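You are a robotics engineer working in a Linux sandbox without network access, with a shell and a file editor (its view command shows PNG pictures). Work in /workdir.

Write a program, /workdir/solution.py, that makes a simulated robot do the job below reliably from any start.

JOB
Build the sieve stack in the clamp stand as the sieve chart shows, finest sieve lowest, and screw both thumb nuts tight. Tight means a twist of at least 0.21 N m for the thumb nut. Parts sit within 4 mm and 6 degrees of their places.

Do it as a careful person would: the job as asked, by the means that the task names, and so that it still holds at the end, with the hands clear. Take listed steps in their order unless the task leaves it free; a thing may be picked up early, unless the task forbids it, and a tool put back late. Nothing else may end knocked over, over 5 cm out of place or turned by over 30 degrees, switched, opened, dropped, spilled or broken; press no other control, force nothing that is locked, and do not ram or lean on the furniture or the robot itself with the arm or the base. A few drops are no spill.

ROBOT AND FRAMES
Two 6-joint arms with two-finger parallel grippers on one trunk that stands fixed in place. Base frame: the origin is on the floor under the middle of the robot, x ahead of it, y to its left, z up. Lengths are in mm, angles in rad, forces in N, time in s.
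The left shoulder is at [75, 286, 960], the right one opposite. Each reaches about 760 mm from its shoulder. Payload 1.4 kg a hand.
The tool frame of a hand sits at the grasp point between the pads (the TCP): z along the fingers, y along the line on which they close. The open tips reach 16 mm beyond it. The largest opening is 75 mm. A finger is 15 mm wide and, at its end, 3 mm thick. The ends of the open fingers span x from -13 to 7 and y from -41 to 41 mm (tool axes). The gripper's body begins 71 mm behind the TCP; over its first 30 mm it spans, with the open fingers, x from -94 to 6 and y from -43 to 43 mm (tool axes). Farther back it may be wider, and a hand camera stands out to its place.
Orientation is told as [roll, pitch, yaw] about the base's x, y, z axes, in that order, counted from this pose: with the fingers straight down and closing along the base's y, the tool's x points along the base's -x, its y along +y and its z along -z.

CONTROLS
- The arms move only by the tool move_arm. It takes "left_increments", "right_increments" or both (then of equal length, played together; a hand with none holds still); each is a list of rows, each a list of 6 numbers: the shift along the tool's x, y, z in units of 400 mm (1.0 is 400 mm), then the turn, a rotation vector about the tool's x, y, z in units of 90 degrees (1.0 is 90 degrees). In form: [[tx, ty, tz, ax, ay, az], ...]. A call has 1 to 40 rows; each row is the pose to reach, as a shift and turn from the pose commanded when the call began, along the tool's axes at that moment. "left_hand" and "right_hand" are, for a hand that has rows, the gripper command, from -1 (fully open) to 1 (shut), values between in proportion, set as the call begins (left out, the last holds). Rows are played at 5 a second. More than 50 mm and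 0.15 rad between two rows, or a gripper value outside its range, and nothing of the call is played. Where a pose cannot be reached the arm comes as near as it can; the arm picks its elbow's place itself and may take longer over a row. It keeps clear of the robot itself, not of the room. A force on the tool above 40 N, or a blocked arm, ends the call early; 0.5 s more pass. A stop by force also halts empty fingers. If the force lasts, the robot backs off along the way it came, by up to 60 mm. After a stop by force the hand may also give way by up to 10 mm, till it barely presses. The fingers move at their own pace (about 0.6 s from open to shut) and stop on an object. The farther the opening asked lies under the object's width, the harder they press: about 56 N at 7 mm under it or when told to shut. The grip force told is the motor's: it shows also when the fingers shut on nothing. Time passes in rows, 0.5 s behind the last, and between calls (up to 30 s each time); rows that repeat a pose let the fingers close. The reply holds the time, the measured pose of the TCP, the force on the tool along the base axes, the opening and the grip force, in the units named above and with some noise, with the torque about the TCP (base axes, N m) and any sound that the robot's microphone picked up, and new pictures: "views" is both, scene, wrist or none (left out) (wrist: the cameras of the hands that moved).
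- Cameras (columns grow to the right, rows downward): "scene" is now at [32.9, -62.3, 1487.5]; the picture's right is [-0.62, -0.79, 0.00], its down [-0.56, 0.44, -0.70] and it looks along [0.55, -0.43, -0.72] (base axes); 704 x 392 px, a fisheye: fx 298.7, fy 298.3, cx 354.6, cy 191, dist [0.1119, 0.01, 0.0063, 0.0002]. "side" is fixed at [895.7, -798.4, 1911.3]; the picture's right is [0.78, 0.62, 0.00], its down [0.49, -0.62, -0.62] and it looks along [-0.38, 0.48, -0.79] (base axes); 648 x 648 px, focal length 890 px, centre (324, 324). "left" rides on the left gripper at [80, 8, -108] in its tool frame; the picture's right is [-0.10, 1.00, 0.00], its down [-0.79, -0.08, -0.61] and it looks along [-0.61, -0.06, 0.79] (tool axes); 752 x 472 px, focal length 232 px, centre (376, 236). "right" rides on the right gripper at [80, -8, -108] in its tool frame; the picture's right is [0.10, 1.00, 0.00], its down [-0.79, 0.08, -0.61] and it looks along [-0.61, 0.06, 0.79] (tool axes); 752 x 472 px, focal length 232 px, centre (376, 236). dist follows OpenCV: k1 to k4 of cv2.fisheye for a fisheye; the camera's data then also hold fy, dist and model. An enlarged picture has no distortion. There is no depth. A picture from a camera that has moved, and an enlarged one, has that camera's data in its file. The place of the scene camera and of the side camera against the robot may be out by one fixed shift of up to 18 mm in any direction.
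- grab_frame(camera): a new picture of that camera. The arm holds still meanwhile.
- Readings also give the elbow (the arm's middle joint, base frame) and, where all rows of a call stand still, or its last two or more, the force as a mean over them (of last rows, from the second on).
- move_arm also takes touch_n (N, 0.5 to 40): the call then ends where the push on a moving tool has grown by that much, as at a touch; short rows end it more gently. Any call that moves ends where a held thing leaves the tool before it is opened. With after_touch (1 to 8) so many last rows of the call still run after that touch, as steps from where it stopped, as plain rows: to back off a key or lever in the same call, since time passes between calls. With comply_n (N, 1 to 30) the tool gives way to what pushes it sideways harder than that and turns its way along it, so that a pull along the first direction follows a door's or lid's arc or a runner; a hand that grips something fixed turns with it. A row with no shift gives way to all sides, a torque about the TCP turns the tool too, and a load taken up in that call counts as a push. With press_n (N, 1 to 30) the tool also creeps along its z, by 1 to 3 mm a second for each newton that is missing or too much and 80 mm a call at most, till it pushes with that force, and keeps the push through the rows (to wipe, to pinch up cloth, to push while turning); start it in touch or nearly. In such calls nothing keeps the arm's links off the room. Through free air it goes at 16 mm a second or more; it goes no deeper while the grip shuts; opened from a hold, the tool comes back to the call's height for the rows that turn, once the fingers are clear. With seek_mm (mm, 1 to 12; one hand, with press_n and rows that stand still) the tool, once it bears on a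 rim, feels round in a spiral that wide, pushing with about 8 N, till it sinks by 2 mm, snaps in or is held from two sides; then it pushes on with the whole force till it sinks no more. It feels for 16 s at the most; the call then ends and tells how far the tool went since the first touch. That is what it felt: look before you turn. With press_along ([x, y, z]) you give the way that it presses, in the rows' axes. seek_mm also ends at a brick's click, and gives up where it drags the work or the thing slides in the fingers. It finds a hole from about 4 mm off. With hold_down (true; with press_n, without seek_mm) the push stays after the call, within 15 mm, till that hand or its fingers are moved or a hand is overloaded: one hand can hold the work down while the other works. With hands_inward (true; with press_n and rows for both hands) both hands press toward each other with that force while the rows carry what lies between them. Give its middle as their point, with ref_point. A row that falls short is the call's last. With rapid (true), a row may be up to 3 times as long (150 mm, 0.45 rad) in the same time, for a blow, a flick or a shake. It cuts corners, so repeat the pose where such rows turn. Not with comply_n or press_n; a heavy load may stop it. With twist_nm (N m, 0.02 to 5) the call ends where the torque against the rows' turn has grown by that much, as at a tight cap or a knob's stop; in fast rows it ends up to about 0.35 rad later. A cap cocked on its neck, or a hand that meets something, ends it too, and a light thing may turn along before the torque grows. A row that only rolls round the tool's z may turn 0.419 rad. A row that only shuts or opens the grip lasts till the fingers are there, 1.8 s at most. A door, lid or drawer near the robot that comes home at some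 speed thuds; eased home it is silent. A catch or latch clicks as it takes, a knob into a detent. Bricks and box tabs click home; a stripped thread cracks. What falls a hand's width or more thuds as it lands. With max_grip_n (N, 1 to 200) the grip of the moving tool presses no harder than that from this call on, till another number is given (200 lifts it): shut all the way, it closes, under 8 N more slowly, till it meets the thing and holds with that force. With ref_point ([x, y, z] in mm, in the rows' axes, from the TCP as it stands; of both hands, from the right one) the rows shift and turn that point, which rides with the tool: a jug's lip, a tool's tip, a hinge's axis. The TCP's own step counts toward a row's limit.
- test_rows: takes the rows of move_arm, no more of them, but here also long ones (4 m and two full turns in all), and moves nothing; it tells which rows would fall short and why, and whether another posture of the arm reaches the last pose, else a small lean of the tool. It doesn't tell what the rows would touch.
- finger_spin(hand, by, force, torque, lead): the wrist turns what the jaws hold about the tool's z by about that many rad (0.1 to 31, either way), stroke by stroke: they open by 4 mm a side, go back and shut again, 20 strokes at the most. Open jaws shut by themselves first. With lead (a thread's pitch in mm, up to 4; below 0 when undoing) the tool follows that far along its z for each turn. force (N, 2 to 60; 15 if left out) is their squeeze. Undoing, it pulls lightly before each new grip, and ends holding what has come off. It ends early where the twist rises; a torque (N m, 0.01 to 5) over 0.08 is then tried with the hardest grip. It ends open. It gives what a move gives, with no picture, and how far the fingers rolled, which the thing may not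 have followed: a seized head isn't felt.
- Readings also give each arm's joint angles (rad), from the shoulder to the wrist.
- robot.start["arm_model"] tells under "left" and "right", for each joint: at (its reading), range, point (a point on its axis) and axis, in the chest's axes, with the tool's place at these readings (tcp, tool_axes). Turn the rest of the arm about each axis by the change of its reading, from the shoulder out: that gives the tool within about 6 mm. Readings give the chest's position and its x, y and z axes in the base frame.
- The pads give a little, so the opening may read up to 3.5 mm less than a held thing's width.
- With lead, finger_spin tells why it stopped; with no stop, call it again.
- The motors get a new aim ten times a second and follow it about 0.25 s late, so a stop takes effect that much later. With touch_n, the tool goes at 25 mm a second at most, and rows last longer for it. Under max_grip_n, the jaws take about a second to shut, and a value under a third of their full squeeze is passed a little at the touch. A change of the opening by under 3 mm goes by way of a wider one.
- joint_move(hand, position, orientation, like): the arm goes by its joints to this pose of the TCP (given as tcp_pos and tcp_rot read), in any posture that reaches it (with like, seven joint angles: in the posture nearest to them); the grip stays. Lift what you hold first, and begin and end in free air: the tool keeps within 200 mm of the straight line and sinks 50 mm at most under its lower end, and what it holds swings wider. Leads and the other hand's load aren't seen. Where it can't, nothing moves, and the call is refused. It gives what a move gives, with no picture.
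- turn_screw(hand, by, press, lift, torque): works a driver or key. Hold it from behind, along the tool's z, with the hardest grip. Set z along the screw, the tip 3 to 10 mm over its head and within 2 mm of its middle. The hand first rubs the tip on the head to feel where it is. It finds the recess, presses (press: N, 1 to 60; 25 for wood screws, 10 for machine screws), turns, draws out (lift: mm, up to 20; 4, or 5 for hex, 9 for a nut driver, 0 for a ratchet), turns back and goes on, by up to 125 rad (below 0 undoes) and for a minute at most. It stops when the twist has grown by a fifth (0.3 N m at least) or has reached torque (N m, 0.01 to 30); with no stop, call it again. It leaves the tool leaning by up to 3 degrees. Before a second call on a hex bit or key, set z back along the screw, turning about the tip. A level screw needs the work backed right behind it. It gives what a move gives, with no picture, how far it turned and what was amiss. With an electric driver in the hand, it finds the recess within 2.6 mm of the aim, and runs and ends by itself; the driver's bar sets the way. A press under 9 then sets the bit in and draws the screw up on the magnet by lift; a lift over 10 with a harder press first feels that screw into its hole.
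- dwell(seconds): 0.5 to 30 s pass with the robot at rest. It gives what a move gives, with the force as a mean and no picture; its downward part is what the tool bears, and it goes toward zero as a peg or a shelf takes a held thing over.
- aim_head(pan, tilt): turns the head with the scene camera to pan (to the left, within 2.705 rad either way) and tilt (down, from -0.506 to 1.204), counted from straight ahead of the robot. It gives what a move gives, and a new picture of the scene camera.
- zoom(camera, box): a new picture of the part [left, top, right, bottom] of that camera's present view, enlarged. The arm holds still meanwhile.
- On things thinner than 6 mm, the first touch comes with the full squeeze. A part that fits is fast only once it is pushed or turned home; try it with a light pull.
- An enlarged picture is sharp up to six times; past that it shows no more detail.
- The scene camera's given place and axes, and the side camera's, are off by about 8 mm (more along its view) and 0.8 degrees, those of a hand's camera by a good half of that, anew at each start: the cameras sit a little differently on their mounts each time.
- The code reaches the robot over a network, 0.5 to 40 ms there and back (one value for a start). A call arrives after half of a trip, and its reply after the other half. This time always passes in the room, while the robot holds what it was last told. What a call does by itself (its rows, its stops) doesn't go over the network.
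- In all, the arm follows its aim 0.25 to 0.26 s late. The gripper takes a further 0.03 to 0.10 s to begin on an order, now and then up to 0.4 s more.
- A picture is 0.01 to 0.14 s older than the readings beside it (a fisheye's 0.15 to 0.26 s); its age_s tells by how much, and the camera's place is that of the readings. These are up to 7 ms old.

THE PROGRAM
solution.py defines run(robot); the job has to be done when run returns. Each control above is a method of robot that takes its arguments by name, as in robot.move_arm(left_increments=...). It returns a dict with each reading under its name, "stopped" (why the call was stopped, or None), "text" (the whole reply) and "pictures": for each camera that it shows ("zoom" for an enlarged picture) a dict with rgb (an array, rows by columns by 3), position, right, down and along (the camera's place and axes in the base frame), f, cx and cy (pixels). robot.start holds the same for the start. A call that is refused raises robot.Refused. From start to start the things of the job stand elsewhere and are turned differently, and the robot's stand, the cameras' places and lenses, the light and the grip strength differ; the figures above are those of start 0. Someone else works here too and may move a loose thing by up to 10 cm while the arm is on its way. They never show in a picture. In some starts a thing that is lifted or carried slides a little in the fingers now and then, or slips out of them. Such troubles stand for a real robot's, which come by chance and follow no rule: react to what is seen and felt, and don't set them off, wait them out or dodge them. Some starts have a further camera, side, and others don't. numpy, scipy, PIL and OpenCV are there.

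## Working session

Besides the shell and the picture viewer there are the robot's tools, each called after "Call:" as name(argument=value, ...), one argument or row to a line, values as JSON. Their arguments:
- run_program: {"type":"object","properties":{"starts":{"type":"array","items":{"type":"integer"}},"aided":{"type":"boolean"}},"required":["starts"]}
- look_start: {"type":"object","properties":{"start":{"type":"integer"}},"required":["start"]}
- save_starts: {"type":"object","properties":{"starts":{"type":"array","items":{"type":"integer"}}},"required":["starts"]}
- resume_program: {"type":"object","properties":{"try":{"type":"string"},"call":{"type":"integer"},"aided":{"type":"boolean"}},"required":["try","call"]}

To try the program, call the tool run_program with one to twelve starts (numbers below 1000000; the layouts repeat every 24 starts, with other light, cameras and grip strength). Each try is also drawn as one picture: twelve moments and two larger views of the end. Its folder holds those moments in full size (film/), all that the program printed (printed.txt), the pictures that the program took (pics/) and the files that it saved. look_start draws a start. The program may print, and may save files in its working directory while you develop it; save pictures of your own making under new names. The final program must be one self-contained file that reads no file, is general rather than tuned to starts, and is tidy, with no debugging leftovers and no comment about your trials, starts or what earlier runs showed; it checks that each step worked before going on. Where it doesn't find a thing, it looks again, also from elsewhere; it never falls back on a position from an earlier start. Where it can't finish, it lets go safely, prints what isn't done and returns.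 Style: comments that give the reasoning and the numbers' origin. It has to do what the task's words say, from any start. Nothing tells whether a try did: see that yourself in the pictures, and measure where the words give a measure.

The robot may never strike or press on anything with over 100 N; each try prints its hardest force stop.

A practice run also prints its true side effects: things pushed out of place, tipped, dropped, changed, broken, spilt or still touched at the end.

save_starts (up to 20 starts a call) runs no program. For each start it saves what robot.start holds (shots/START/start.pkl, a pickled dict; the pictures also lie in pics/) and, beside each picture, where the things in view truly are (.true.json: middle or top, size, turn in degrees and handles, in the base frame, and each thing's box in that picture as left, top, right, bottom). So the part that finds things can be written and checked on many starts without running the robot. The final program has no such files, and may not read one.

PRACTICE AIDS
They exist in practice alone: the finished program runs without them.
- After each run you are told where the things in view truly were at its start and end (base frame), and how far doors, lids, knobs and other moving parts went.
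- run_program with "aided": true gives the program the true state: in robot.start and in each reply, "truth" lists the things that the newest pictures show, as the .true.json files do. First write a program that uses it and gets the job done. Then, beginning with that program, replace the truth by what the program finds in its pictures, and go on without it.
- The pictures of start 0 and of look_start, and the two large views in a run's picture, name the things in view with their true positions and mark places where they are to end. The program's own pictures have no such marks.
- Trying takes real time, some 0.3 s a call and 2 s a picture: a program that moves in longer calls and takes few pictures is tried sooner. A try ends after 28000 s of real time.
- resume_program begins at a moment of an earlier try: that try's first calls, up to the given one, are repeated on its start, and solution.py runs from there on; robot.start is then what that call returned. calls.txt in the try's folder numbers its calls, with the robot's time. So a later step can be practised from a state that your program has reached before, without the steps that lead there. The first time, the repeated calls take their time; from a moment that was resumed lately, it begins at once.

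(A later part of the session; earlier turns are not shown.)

```bash
cd /workdir && wc -l src/*.py && cat src/a_base.py src/h_nuts.py
```

```text
   92 src/a_base.py
  196 src/b_shapes.py
  203 src/c_vision.py
  160 src/d_survey.py
  330 src/e_arm.py
   91 src/f_plan.py
  456 src/g_job.py
  185 src/h_nuts.py
   52 src/i_run.py
 1765 total
"""Build the sieve stack in the clamp stand and tighten both thumb nuts.

The head camera finds the parts. Every grip and every fit is then guided by the
camera of the working hand, since the arm's readings are further off (some mm,
2 to 6 degrees) than the fits allow (1.5 to 2.5 mm). Lengths are in mm, angles
in rad, and a pose is a pair (position, axes as the columns of a matrix).
"""
import contextlib
import functools
import itertools
from collections import Counter, namedtuple

import cv2
import numpy as np
from scipy.optimize import linear_sum_assignment
from scipy.spatial import ConvexHull
from scipy.spatial.transform import Rotation

DEG = np.pi / 180
X, Y, Z = np.eye(3)
LEVEL = np.eye(3)
FINGERS_DOWN = np.diag([-1.0, 1.0, -1.0])


class Trouble(Exception):
    """A step did not work; the text says what was seen or felt."""


class Slipped(Trouble):
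    """What the fingers held has left them."""


def turn(vector):
    return Rotation.from_rotvec(vector).as_matrix()


def turn_vector(axes):
    return Rotation.from_matrix(axes).as_rotvec()


def turn_onto(a, b):
    """The smallest rotation that takes the unit vector a onto b."""
    axis = np.cross(a, b)
    return turn(unit(axis) * np.arctan2(norm(axis), a @ b))


def norm(v):
    return np.linalg.norm(v, axis=-1)


def unit(v):
    return v / (norm(v)[..., None] + 1e-12)


def at_most(v, length):
    return min(norm(v), length) * unit(v)


def flat(v):
    return v * (1, 1, 0)


def bearing(v):
    return np.arctan2(v[1], v[0])


def ahead(yaw):
    return np.array([np.cos(yaw), np.sin(yaw), 0.0])


def wrap(angle, period=2 * np.pi):
    return (angle + period / 2) % period - period / 2


def lean(axes):
    return np.arccos(np.clip(axes[2, 2], -1, 1))


def compose(a, b):
    """Pose b, given in the frame of pose a, in the frame that a is given in."""
    return a[0] + a[1] @ b[0], a[1] @ b[1]


def inverse(pose):
    return -pose[1].T @ pose[0], pose[1].T


def hand_axes(yaw, tilt):
    """Tool axes with the fingers leaning by tilt from straight down toward yaw."""
    return turn(Z * yaw) @ turn(-Y * tilt) @ FINGERS_DOWN


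# ---------------------------------------------------------------------------
# Screwing the nuts down.
# ---------------------------------------------------------------------------

THREAD_PITCH = 1.25  # M8
NUT_TILT = 74 * DEG  # gives the longest swings, 105 to 140 degrees
NUT_OPENING = 46.0  # 9 mm of room on each side of the head while the hand swings back
TIGHT = 0.26  # N m: the 0.21 that is asked for, and twice the reading's noise on top
HOME = 0.42  # N m: as much again as rubbing on the sleeve can take before the nut is home
# The stand is so light that a hand on a nut rocks and drags it, and 0.3 N m turn it.
# So the hand also presses it onto the bench, with this many N while the nut runs free and after.
LIGHT_PIN, FIRM_PIN = 8.0, 14.0
PACE = 0.1  # rad a row; any faster, the soft wrist strays from the arc by several mm


class Swing:
    """No hand can stand upright over a rod, so a nut is taken from the side and turned
    by swinging the whole hand about it, stroke by stroke, clockwise as seen from above."""

    def __init__(self, job, nut):
        self.job, self.nut = job, nut
        self.arm, arc = max(self.free_arcs(), key=lambda option: len(option[1]))
        if len(arc) < 8:
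            raise Trouble("no hand has room to swing about the nut")
        # The wrist's play is taken up in the first 8 degrees, before the fingers shut.
        self.yaws = np.linspace(arc[0] - 8 * DEG, arc[-1], 6)
        self.entry = arc[0] - min(45 * DEG, (arc[0] - arc[-1]) / 2)
        self.aims = []  # the commands for the turning point and for each of the yaws
        self.at_start = None  # the arm's offset and skew where a stroke begins
        self.friction = []  # the twist that the joints' friction alone shows
        self.twist = 0.0  # the highest that the nut has been given

    def place(self):
        return compose(self.job.stand.pose, self.nut.pose)

    def grip(self, yaw, back=0):
        """The head's middle lies 10 mm up, and 3 mm beyond the TCP it is well within the pads."""
        return self.place()[0] + 10 * Z - (3 + back) * ahead(yaw), hand_axes(yaw, NUT_TILT)

    def free_arcs(self):
        job = self.job
        posts = job.posts()
        posts = posts[norm(posts[:, :2] - self.place()[0][:2]) > 6]
        yaws = job.facing() + np.arange(100, -101, -5) * DEG
        poses = [self.grip(yaw) for yaw in yaws]
        for arm in job.arms:
            free = arm.clearances(poses, NUT_OPENING, posts, job.bench) > 9
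            free &= [arm.reach([pose]) > 12 for pose in poses]
            for arc in np.split(np.arange(len(yaws)), np.flatnonzero(np.diff(free)) + 1):
                yield arm, yaws[arc[free[arc]]]

    def look(self, reach=10):
        """Correct the hand's pose by the stand and the nut, and return the nut's height over its sleeve."""
        view = self.job.sight_stand(self.arm, reach, self.place())
        nut = Part("nut", NUT, self.place())
        fit = locate(view, NUT, nut.pose, 2.5, 0.5 * DEG, 0, self.job.hiding(self.arm, nut))
        if fit.support < chance_support(NUT):
            raise Trouble("the nut is not to be seen on its rod")
        shift = fit.pose[0] - nut.pose[0]
        self.arm.correct(moved(nut.pose, flat(shift) / 2), nut.pose)
        self.nut.pose = moved(self.nut.pose, shift * Z)
        return self.nut.pose[0][2] - NUT_SEAT

    def lack(self, yaw):
        return self.grip(yaw)[0] - self.arm.pose[0]

    def arc(self, aims, angle):
        return [pose for a, b in itertools.pairwise(aims) for pose in between(a, b, 50, angle)]

    def sweep(self, aims, **options):
        self.arm.play(aims + aims[-1:], **options)

    def __enter__(self):
        """Put the open fingers around the nut."""
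        job, arm = self.job, self.arm
        arm.set_opening(NUT_OPENING)
        job.travel(arm, self.grip(self.entry, 70))
        job.assemble(without=self.nut)
        job.sight_stand(arm, 25)
        arm.settle(self.grip(self.entry, 35), 2, 3)
        self.look(8)
        arm.settle(self.grip(self.entry), 2, 3)
        return self

    def rehearse(self):
        """A light push tips the stand, so the swing is first made with open
        fingers, to learn the commands that keep them centred on the nut."""
        arm = self.arm
        self.look()
        arm.move(self.grip(self.yaws[0] + 8 * DEG))
        self.aims = [arm.aim]
        for yaw in self.yaws:
            arm.move(self.grip(yaw))
            self.friction.append(arm.torque)
            self.look()
            self.aims.append(moved(arm.aim, self.lack(yaw)))
            self.at_start = self.at_start or (arm.offset, arm.skew)

    def __exit__(self, *_):
        arm = self.arm
        arm.set_opening(NUT_OPENING)
        arm.settle(self.grip(self.entry), 3, 4)
        arm.move(self.grip(self.entry, 85))
        self.job.assemble()

    def swing_back(self):
        """Go to where a stroke begins. Returns the nut's height."""
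        arm = self.arm
        for _ in range(4):
            way = [aim for aim in self.aims[:0:-1] if heading(aim[1]) > heading(arm.aim[1])]
            self.sweep(self.arc([arm.aim, *way, *self.aims[:2]], PACE))
            arm.offset, arm.skew = self.at_start
            height = self.look()
            self.at_start = arm.offset, arm.skew
            # Of the first 2 mm, half is the arm's scatter. More means that the stand has moved.
            lack = self.lack(self.yaws[0])
            self.aims = [moved(aim, lack - at_most(lack, 2) / 2) for aim in self.aims]
            if norm(flat(lack)) < 2.5:
                return height
        raise Trouble("the fingers do not come to rest around the nut")

    def shut(self, force):
        self.arm.set_opening(0, force)
        if not 23 < self.arm.gap < 30:
            raise Trouble(f"the fingers read {self.arm.gap:.0f} mm on a head of 28 mm")

    def stroke(self):
        """Turn the free-running nut in one go. If that ends early, the next look tells how things stand."""
        self.shut(20)
        aims = self.arc([self.aims[1], *self.aims[1:], self.aims[-1]], PACE)
        with contextlib.suppress(Trouble):
            self.sweep([self.arm.pressing(aim, LIGHT_PIN) for aim in aims] + aims[-1:], twist_nm=TIGHT)
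        self.arm.set_opening(NUT_OPENING)

    def run_down(self):
        """Turn the nut till it is a stroke or so short of its sleeve."""
        advance = THREAD_PITCH * np.ptp(self.yaws) / (2 * np.pi)
        for _ in range(2 * int((THREAD_START - NUT_SEAT) / advance)):
            height = self.swing_back()
            if height < advance + 0.2:
                return
            self.stroke()
        raise Trouble(f"the nut stays {height:.1f} mm over its sleeve")

    def stand_turns_along(self):
        """Whether the hand has turned 4 degrees less against the stand than its motors tell."""
        self.job.sight_stand(self.arm, 15, self.place(), 3 * DEG)
        return turn_vector(self.arm.skew @ self.at_start[1].T)[2] > 4 * DEG

    def firm_stroke(self):
        """Turn with a hard grip, and read the twist every 8 degrees, so that the stand
        cannot be turned by much more. Returns whether the nut has come to a stop."""
        arm = self.arm
        self.shut(55)
        try:
            for aim in self.arc([self.aims[1], *self.aims[1:]], 8.3 * DEG):
                self.sweep([arm.pressing(aim, FIRM_PIN)])
                twist = arm.torque - np.mean(self.friction)
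                self.twist = max(self.twist, twist)
                if twist > HOME or twist > TIGHT and self.stand_turns_along():
                    return True
            return False
        finally:
            self.sweep([aim])
            arm.set_opening(NUT_OPENING)

    def tighten(self):
        # Three turns take up far more than any slack in the stack; by then the fingers only slide.
        for _ in range(int(6 * np.pi / np.ptp(self.yaws))):
            self.swing_back()
            if self.firm_stroke():
                break
        if self.twist < TIGHT:
            raise Trouble(f"the twist on the nut rises to {self.twist:.2f} N m only")
        print(f"A nut is tight at {self.twist:.2f} N m.")


def screw(job, which, *stages):
    """Take a nut, the right (0) or the left (1), through these stages."""
    with Swing(job, [part for part in job.fitted if part.shape is NUT][which]) as swing:
        swing.rehearse()
        for stage in stages:
            stage(swing)
```

```bash
cd /workdir && cat src/g_job.py src/i_run.py
```

```text
# ---------------------------------------------------------------------------
# Building the stack.
# ---------------------------------------------------------------------------

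# Each part's seat in the stand's frame, in the chart's order.
SEATS = ([(name, (PLATE_TOP + level * PITCH) * Z) for level, name in enumerate(BANDS)]
         + [("lid", LID_SEAT * Z), ("bar", BAR_SEAT * Z)]
         + [(name, x * X + z * Z) for name, z in (("sleeve", SLEEVE_SEAT), ("nut", THREAD_START))
            for x in (-ROD_X, ROD_X)])

# How far over its seat a part is still engaged with what is under it.
ENGAGED = {SIEVE: SPIGOT, LID: SPIGOT, BAR: ROD_TOP - BAR_SEAT, SLEEVE: ROD_TOP - SLEEVE_SEAT,
           NUT: ROD_TOP - THREAD_START}
PLAY = 0.8  # about this far a fitted part can slide on the one under it


class Job:
    """What is known of the bench, and the steps that fit the parts."""

    def __init__(self, robot):
        self.robot = robot
        self.arms = [Arm(robot, "left"), Arm(robot, "right")]
        self.working = None  # the arm that is not parked
        self.bench = None
        self.stand = None  # its shape grows with each part that is fitted
        self.at_stand = {}  # each arm's offset and skew when it last saw the stand
        self.to_fit = list(SEATS)
        self.fitted = []  # the parts on their seats, with poses in the stand's frame
        self.riders = []  # those of them that count to the stand's shape
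        self.loose = []
        self.last_left = None  # a part where it was last brought, in the stand's frame
        self.empty = []  # a place where a hand has just looked for a part in vain
        self.spots = []  # where sieves have stood: places that surely are bench

    # -- getting about --

    def posts(self, without=None):
        return posts_of([p for p in [self.stand, *self.loose] if p and p is not without])

    def facing(self):
        """The heading that goes in between the rods."""
        return wrap(bearing(self.stand.pose[1][:, 1]), np.pi)

    def travel(self, arm, goal):
        if self.working not in (None, arm):
            self.park(self.working)
        self.working, arm.free_height = arm, 0
        arm.move(*arm.route(goal, self.posts(), self.bench or 0), step=25)

    def park(self, arm):
        """Beside the shoulder, out of the head camera's view and of the other arm's way."""
        pose = np.array([170, 450 * arm.side, 1000]) - arm.offset, hand_axes(54 * DEG * arm.side, 0)
        self.travel(arm, pose)
        self.working = None

    def park_all(self):
        for arm in self.arms:
            self.park(arm)

    def back_out(self):
        """After a step has failed: lift the hand free, and put its load back where it was taken."""
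        arm = self.working
        if arm:
            arm.rise()
            if arm.holding():
                pose, arm.offset, arm.skew = arm.taken_at
                self.set_down(arm, pose)

    # -- looking --

    def head_tiles(self, pan):
        """Enlarged pictures of the bench; 130 px of the fisheye are about 350 mm there."""
        picture = self.robot.aim_head(pan=pan, tilt=0.95)["pictures"]["scene"]
        tiles = []
        for x, y in itertools.product((380, 600), (300, 40, -220, -480)):
            middle = np.clip(fisheye_pixel(picture, np.array([x, y, BENCH_HEIGHTS.mean()])), 66,
                             np.array(picture["rgb"].shape[1::-1]) - 66)
            box = np.r_[middle - 65, middle + 65].astype(int).tolist()
            tiles.append(View.of(self.robot.zoom(camera="scene", box=box)["pictures"]["zoom"]))
        return tiles

    def survey(self):
        """Find the stand and all parts that are not yet fitted, and let each hand find the stand."""
        self.park_all()
        for pan in (-0.12, 0.15, -0.4):
            tiles = self.head_tiles(pan)
            self.bench = self.bench if self.stand else bench_height(tiles)
            for seen in find_parts(tiles, self.bench, ["stand"], []):
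                # With its x always to the left, each seat stays the same from look to look.
                self.stand = Part("stand", STAND, standing(seen.pose[0], bearing(seen.pose[1][:, 0]) % np.pi))
            if self.stand:
                break
        else:
            raise Trouble("the stand is not to be seen")
        self.assemble()
        empty, self.empty = self.empty, []
        self.loose = find_parts(tiles, self.bench, [name for name, _ in self.to_fit], [self.stand, *empty])
        self.spots = self.spots or [p.pose[0] for p in self.loose if p.shape is SIEVE]
        for arm in self.arms:
            if not arm.calibrated:
                arm.calibrate_camera()
            self.meet_stand(arm)
            if self.last_left and not any(map(self.on_stand, self.loose)):
                self.look_where_left(arm)
            if self.missing():
                self.look_from_hand(arm)

    def missing(self):
        return list((Counter(name for name, _ in self.to_fit) - Counter(p.name for p in self.loose)).elements())

    def assemble(self, without=None):
        self.riders = [part for part in self.fitted if part is not without]
        self.stand.shape = STAND
        for part in self.riders:
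            self.stand.shape = self.stand.shape.joined(part.shape, part.pose[0], PLAY)

    def meet_stand(self, arm):
        """A look at the whole stand, from so far that no error of the arm matters."""
        arm.offset, arm.skew = np.zeros(3), LEVEL
        poses = [(self.stand.pose[0] - 150 * ahead(yaw) + 150 * Z, hand_axes(yaw, 50 * DEG))
                 for yaw in self.facing() - arm.side * np.array([0, 20, 40]) * DEG]
        self.travel(arm, max(poses, key=lambda pose: min(arm.reach([pose]), 15)))
        self.sight_stand(arm, 45, angle=9 * DEG)
        self.sight_stand(arm, 10, angle=3 * DEG)

    def look_where_left(self, arm):
        """The part that was brought last may be on the stand. If there
        then is one too many of its kind, the least clear one was a mistake."""
        part = Part(self.last_left.name, self.last_left.shape, compose(self.stand.pose, self.last_left.pose))
        if self.sight_on_stand(arm, part):
            surplus = part.name not in self.missing()
            self.loose.append(part)
            if surplus:
                self.loose.remove(min((p for p in self.loose if p.name == part.name), key=lambda p: p.support))

    def look_from_hand(self, arm):
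        """Look for the missing parts from beside the stand, past what may hide them from the head."""
        beside = self.stand.pose[0] + 150 * arm.side * Y
        self.travel(arm, (beside - 130 * X + 160 * Z, hand_axes(0, 10 * DEG)))
        self.sight_stand(arm, 30)
        tiles = [arm.view(beside + [(x, y, 0)], 90) for x, y in itertools.product((-100, 80), (-110, 110))]
        self.loose += find_parts(tiles, self.bench, self.missing(), [self.stand, *self.loose])

    def hiding(self, arm, part):
        """What may hide a part from the hand's camera."""
        return arm.in_the_way() + [(p.shape, p.pose) for p in [self.stand, *self.loose]
                                   if p is not part and norm(flat(p.pose[0] - part.pose[0])) < 150]

    def sight_part(self, arm, part, reach, find=locate_widening):
        """Look at a loose part and bring the hand's pose and the part's into agreement. On the bench it
        stands level, so any lean is the hand's; on the stand it may sit cocked by up to 7 degrees."""
        view = arm.view(arm.outline(part.shape, part.pose), reach + 3)
        cocked = self.on_stand(part) and part.shape is not BAR
        fit = find(view, part.shape, part.pose, reach, (7 if cocked else 2.5) * DEG,
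                   (1 + reach / 8) * DEG * (part.shape is BAR), self.hiding(arm, part))
        if fit.support < chance_support(part.shape):
            self.empty = [Part("nothing", Shape([], 1.0), part.pose)] if reach > 12 else []
            raise Trouble(f"the {part.name} is not where it was seen before")
        # The height and up to 12 mm sideways are the arm's error; more means that the part lies elsewhere.
        shift = flat(fit.pose[0] - part.pose[0])
        part.pose = standing(part.pose[0] + shift - at_most(shift, 12), bearing(fit.pose[1][:, 0]))
        arm.correct((fit.pose[0], part.pose[1]) if self.on_stand(part) else fit.pose, part.pose)

    def sight_stand(self, arm, reach, seat=None, angle=1.5 * DEG):
        """Look at the stand, all of it or the level of one seat. Corrects the hand's
        pose by the stand, notes where its parts have slid to, and returns the picture."""
        stand = self.stand
        points = arm.outline(stand.shape, stand.pose)
        if seat:
            points = points[np.abs(points[:, 2] - seat[0][2] + 10) < 55]
        if arm.held:
            points = np.r_[points, arm.outline(arm.held.shape, compose(arm.pose, arm.hold))]
        others, bands = self.hiding(arm, stand), [part.name for part in self.riders if part.shape is SIEVE]
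        for _ in range(2):  # in the first picture the hand may still have been swinging
            view = arm.view(points, reach)
            fit = locate_widening(view, stand.shape, stand.pose, reach, angle, angle, others)
            if levels := levels_off(view, fit.pose, bands):
                fit = locate(view, stand.shape, compose(fit.pose, (levels * PITCH * Z, LEVEL)), 6, angle, angle, others)
            # A stack's lettering and many rims lend chance some more support.
            if fit.support > chance_support(STAND) + 0.04 * len(bands[:3]):
                break
        else:
            raise Trouble(f"the {arm.name} hand's camera does not find the stand")
        arm.correct(fit.pose, stand.pose)
        view.eye, view.axes = arm.camera_pose()
        self.at_stand[arm] = arm.offset, arm.skew
        if fit.support > SURE:
            for number, part in enumerate(self.riders, len(STAND.bodies)):
                stand.shape.places[number] += fit.slides[number]
                part.pose = moved(part.pose, fit.slides[number])
        return view

    def sight_load(self, arm, reach, view=None):
        """See how the part lies in the fingers; it may have slid since the last look."""
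        part, guess = arm.held, compose(arm.pose, arm.hold)
        if not arm.holding():
            raise Trouble(f"the {part.name} is not in the fingers, which read {arm.gap:.0f} mm")
        # Size tells distance, and only a close-up gives the size of a small part well enough.
        if not view or part.shape in (SLEEVE, NUT):
            view = arm.view(arm.outline(part.shape, guess), reach + 6)
        fit = locate_widening(view, part.shape, guess, reach, reach * DEG, reach / 3 * DEG * (part.shape is BAR),
                              [(gripper(arm.gap), arm.pose), (self.stand.shape, self.stand.pose)])
        if fit.support < chance_support(part.shape):
            raise Trouble(f"the {part.name} does not lie in the fingers as it was taken")
        if part.shape is SLEEVE:
            # Black between black fingers, it hardly shows its size. Its middle keeps the distance that it had.
            seen, known = (pose[0] + 8 * pose[1][:, 2] - view.eye for pose in (fit.pose, guess))
            fit.pose = moved(fit.pose, norm(known) * unit(seen) - seen)
        arm.hold = compose(inverse(arm.pose), fit.pose)

    def sight_fit(self, arm, seat):
        """How far the held part is from its seat: the bar at its worse hole, all else at its axis."""
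        holes = np.outer((-ROD_X, ROD_X) if arm.held.shape is BAR else 0, X)
        self.sight_load(arm, 3, self.sight_stand(arm, 7, seat))
        position, axes = compose(arm.pose, arm.hold)
        return max(position - seat[0] + holes @ (axes - seat[1]).T, key=lambda miss: norm(miss[:2]))

    def sight_on_stand(self, arm, part):
        """Whether a part that was left on the stand is there. It is given the pose in which it is seen."""
        tilt, yaw = (3 * DEG, 3 * DEG) if part.shape is BAR else (7 * DEG, 0)
        fit = locate(self.sight_stand(arm, 12, part.pose), part.shape, part.pose, 6, tilt, yaw, self.hiding(arm, part))
        part.support = fit.support
        if fit.support > chance_support(part.shape):
            part.pose = fit.pose
        return part.pose is fit.pose

    # -- carrying --

    def pick(self, carry, part):
        arm, grip = carry.arm, GRIPS[part.shape]
        arm.tilts_tried.append(carry.tilt)
        part.pose = standing(part.pose[0], carry.pick_yaw)
        # A level hand comes in along the bar, from beyond its end, and sees it from below.
        approach = -1.8 * ahead(carry.pick_yaw) if carry.tilt in LEVEL_TILTS else Z

        def before(distance):
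            return moved(compose(part.pose, grip_on(part.shape, carry.tilt)), distance * approach)

        def glance():
            # So near, the hand may hide and shade the part; the look before is then good to 2 mm.
            with contextlib.suppress(Trouble):
                self.sight_part(arm, part, 5, locate)

        arm.set_opening(grip.free)
        self.travel(arm, before(HOVER + 10))
        arm.free_height = before(0)[0][2] + HOVER + 10
        if self.on_stand(part):
            self.sight_stand(arm, 20)
        self.sight_part(arm, part, 8 if self.on_stand(part) else 25)
        arm.settle(before(28), 1.5, 4)
        self.sight_part(arm, part, 7)
        arm.move(before(14), before(0))
        glance()
        arm.settle(before(0), 1.2, 1.2)
        if norm(before(0)[0] - arm.pose[0]) > 5:
            raise Trouble(f"the {arm.name} hand does not get to the {part.name}")
        glance()
        self.loose.remove(part)
        arm.held, arm.hold = part, compose(inverse(arm.pose), part.pose)
        arm.taken_at = part.pose, arm.offset, arm.skew
        # A soft first touch lets the part right itself between the pads without a jolt.
        arm.set_opening(grip.holding, 10)
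        arm.play([arm.aim], max_grip_n=200)
        arm.rise()
        self.sight_load(arm, 6)

    def set_down(self, arm, pose):
        """Stand the load at this pose and lift the hand clear of it. That goes
        by feel, except for the bar on the lid's knob, where it must balance."""
        goal = arm.carrying(pose)
        self.travel(arm, moved(goal, HOVER * Z))
        arm.free_height = goal[0][2] + HOVER + 10
        if arm.held.shape is BAR and self.on_stand(arm.held):
            self.lower_onto(arm, pose, 0)
        else:
            arm.lower(moved(goal, -20 * Z))
        self.release(arm, pose)
        arm.rise()

    def release(self, arm, pose):
        part, arm.held = arm.held, None
        part.pose = pose
        self.loose.append(part)
        self.note_left(part, pose)
        arm.set_opening(GRIPS[part.shape].free)

    def note_left(self, part, pose):
        at = compose(inverse(self.stand.pose), pose)
        self.last_left = Part(part.name, part.shape, at) if at[0][2] > PLATE_TOP / 2 else None

    def bring_over(self, arm, seat, engaged):
        """Hold the part level and 4 mm clear over its seat. The joints' play moves
        it by a mm or so at each step, so the demand eases from look to look."""
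        self.sight_fit(arm, seat)
        for tolerance in np.linspace(0.8, 1.6, 8) * (1 if arm.held.shape is NUT else 1.4):
            arm.settle(arm.carrying(moved(seat, (engaged + 4) * Z)), 0.8, 2)
            if norm(self.sight_fit(arm, seat)[:2]) < tolerance:
                return
        raise Trouble(f"the {arm.held.name} does not come to rest over its seat")

    def lower_onto(self, arm, seat, engaged):
        """Lower the part till it is surely guided and can drop the last bit by itself; pressed
        home it would shift the stack or rock the bar. What the camera judges least well is
        distance: a round part looks a mm too near, and one that catches is tried nearer and farther."""
        shape = arm.held.shape
        for farther in np.array([0, -1, 1, -2]) * (1.2 if shape is NUT else 1.7) - (shape is not BAR):
            aim = moved(seat, farther * ahead(heading(arm.pose[1])))
            self.bring_over(arm, aim, engaged)
            arm.free_height = arm.pose[0][2] + 8
            arm.lower(arm.carrying(moved(aim, engaged / 10 * Z)))
            miss = self.sight_fit(arm, aim)
            if not self.fitted and miss[2] > 2:
                # Unlike a sieve, the stand's ring does not shift to meet the pan, which is slid in on its chamfer.
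                arm.move(arm.carrying(moved(aim, -at_most(miss, 5))))
                arm.move(arm.pose)
                miss = self.sight_fit(arm, aim)
            if miss[2] < max(2.5, 0.55 * engaged) and norm(miss[:2]) < 6:
                return
            arm.rise()
        raise Trouble(f"the {arm.held.name} stops {norm(miss):.0f} mm from its seat")

    def set_on_stand(self, carry, position, engaged):
        arm, part = carry.arm, carry.arm.held
        arm.offset, arm.skew = self.at_stand[arm]
        seat, level = standing(position, carry.place_yaw), carry.tilt in LEVEL_TILTS
        if not level:
            seat = position, arm.leaning(moved(seat, (engaged + 4) * Z))

        def over(height, back=0):
            return arm.carrying(moved(seat, height * Z - back * ahead(self.facing())))

        (back, height), *stages = LEVEL_WAY if level else [(70, engaged + 22)]
        self.travel(arm, over(height, back))
        self.sight_load(arm, 5, self.sight_stand(arm, 20, angle=2 * DEG))
        for back, height in stages:
            arm.settle(over(height, back), 4, 4)
            self.sight_stand(arm, 10)
        arm.settle(over(engaged + 13, back), 6, 4)
        arm.move(over(engaged + 12))
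        arm.free_height = over(engaged + 12)[0][2]
        self.note_left(part, seat)
        try:
            self.lower_onto(arm, seat, engaged)
            self.release(arm, seat)
        finally:
            self.withdraw(arm, part.shape, level)

    def withdraw(self, arm, shape, level):
        """Leave the stand straight backward, which is free even if the stand has been pushed.
        A level hand, which lies along the rods' line, leaves over their tips as it came."""
        if arm.holding() or level:
            arm.rise()
        elif shape is SIEVE:
            # Tilting on by 4 degrees wins back the reach that rising costs.
            arm.settle((arm.pose[0] + LIFT_OUT * Z, arm.pose[1] @ turn(-4 * DEG * Y)), 4, 4)
        back = -RETREAT * ahead(self.facing() if level else heading(arm.pose[1]))
        arm.move(moved(arm.pose, 6 * Z), moved(arm.pose, 6 * Z + back))
        arm.free_height = 0

    # -- choosing the way --

    def fit_next(self):
        name, at = self.to_fit[0]
        position = compose(self.stand.pose, (at, LEVEL))[0]
        if SHAPES[name] in (SIEVE, LID) and self.fitted:
            # The play in the sieve below is used to bring the stack back to the stand's axis.
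            aside = flat(self.stand.pose[1] @ self.fitted[-1].pose[0])
            position = position + aside - at_most(aside, PLAY)
        candidates = [p for p in self.loose if p.name == name]
        if not candidates:
            raise Trouble(f"the {name} is not to be seen")
        # One that is left on the stand must be put right before another of its kind comes.
        candidates = [p for p in candidates if self.on_stand(p)] or candidates
        part = candidates[0]
        if not self.sits(part, position):
            carry, part = (self.carry_for_bar if name == "bar" else self.carry_for)(candidates, position)
            self.pick(carry, part)
            self.set_on_stand(carry, position, ENGAGED[part.shape])
            if not (self.sight_on_stand(carry.arm, part) and self.sits(part, position)):
                raise Trouble(f"the {name} does not sit on its seat")
        self.loose.remove(part)
        seen = compose(inverse(self.stand.pose), part.pose)[0]
        self.fitted.append(Part(name, part.shape, (at + at_most(flat(seen - at), 2.5), LEVEL)))
        self.last_left = None
        self.to_fit.pop(0)
        for arm in self.arms:
            arm.tilts_tried.clear()
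        self.assemble()

    def sits(self, part, position):
        """A part that has missed its rim or rod stands at least 3 mm too high, leans
        by 6 degrees or lies over 10 mm aside; a bar may also lie across the rods' line."""
        miss = part.pose[0] - position
        across = part.shape is BAR and abs(part.pose[1][:, 0] @ self.stand.pose[1][:, 1]) > 0.1
        return abs(miss[2]) < 2.2 and norm(miss) < 7 and lean(part.pose[1]) < 5 * DEG and not across

    def on_stand(self, part):
        return part.pose[0][2] > self.bench + PLATE_TOP / 2

    def end_at(self, part, position=None):
        """Where a part is taken, or another position for it. The hand's camera
        is not on the rods there, so they are given 8 mm more room."""
        along, posts = bearing(part.pose[1][:, 0]), self.posts(part)
        if not self.on_stand(part):
            posts[posts[:, 3] < 5, 3] += 8
        return End(part.pose[0] if position is None else position,
                   (along, along + np.pi) if part.shape is BAR else None, ((0, 0), (0, 28), (0, HOVER + 10)), posts)

    def carry_for(self, candidates, position):
        """The easiest carry to a seat, and its part. Where no arm reaches both, the
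        part is first stood on a free spot from which the other arm can take it."""
        shape = candidates[0].shape
        yaws = self.facing() + np.arange(-24, 25, 4) * DEG if shape in (SIEVE, LID) else None
        posts, high = self.posts(), ENGAGED[shape] + 13
        under = (norm(posts[:, :2] - position[:2]) < posts[:, 3] + 30) & (posts[:, 3] > 5)
        seat = End(position, yaws, ((0, -2), (0, high), (RETREAT, high)), posts[~under])
        direct, part = max(((plan_carry(self.arms, shape, self.end_at(p), seat, self.bench), p) for p in candidates),
                           key=lambda option: option[0].ease)
        relays = []
        for spot in self.spots if direct.ease < 4 else ():
            if all(norm(spot - p.pose[0]) > 80 for p in [self.stand, *self.loose]):
                stop = self.end_at(part, spot)
                legs = [plan_carry(self.arms, shape, *ends, self.bench)
                        for ends in ((self.end_at(part), stop), (stop, seat))]
                relays.append((together([leg.ease for leg in legs]), spot, legs))
        ease, spot, legs = max(relays, key=lambda relay: relay[0], default=(-np.inf, None, None))
        if ease < direct.ease + 2:
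            return direct, part
        self.pick(legs[0], part)
        self.set_down(legs[0].arm, standing(spot, legs[0].place_yaw))
        return legs[1], part

    def carry_for_bar(self, candidates, position):
        """Only a nearly level hand can hold the bar along the rods' line over their tips, and
        such a hand cannot reach down to the bench. So the bar is first laid on the lid's knob,
        across the rods' line. Returns the carry from there onto the rods."""
        bar, = candidates
        posts, facing = self.posts(bar), self.facing()
        stations = (0, ENGAGED[BAR] + 15), (0, 10), (RETREAT, 10)

        def onto_rods(*yaws):
            rods = End(position, (facing - 90 * DEG, facing + 90 * DEG), stations[:2] + LEVEL_WAY[:1], posts, facing)
            return plan_carry(self.arms, BAR, End(position, yaws, stations, posts), rods, self.bench, LEVEL_TILTS)

        def onto_knob(yaw):
            return plan_carry(self.arms, BAR, self.end_at(bar), End(position, [yaw], stations[1:], posts), self.bench)

        if self.on_stand(bar):
            return onto_rods(*self.end_at(bar).yaws), bar
        lay, thread = max(((onto_knob(yaw), onto_rods(yaw)) for yaw in facing + np.arange(-40, 41, 10) * DEG),
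                          key=lambda pair: together([carry.ease for carry in pair]))
        self.pick(lay, bar)
        self.set_on_stand(lay, position, 0)
        return thread, bar


# ---------------------------------------------------------------------------
# The whole job.
# ---------------------------------------------------------------------------

TRIES = 8


def steps_of(job):
    """The steps as (what they do, how). The bar rocks on the lid's knob, so neither nut
    gets tight before both are down; and as one gets tight, the stand may turn a little."""
    return [("find the parts", job.survey),
            *((f"fit the {name}", job.fit_next) for name, _ in SEATS),
            ("run the right nut down", lambda: screw(job, 0, Swing.run_down)),
            ("screw the left nut tight", lambda: screw(job, 1, Swing.run_down, Swing.tighten)),
            ("find the stand again", job.survey),
            ("screw the right nut tight", lambda: screw(job, 0, Swing.tighten)),
            ("look the finished stack over", job.survey)]


def attempt(job, what, step):
    """Do a step. After a failure the hand is emptied and all is looked for anew."""
    for failures in range(TRIES):
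        try:
            if failures:
                job.back_out()
                job.survey()
            step()
            return True
        except (Trouble, job.robot.Refused) as trouble:
            print(f"Could not {what}: {trouble}.")
    return False


def clear_hands(job):
    """Put down whatever is held and park the arms."""
    for step in (job.back_out, job.park_all):
        try:
            step()
        except (Trouble, job.robot.Refused) as trouble:
            print(f"Could not clear the hands: {trouble}.")


def run(robot):
    job = Job(robot)
    steps = steps_of(job)
    while steps and attempt(job, *steps[0]):
        steps.pop(0)
    clear_hands(job)
    if steps:
        print("Not done: " + ", ".join(what for what, _ in steps) + ".")
    else:
        print("The stack is built and both nuts are tight.")
```

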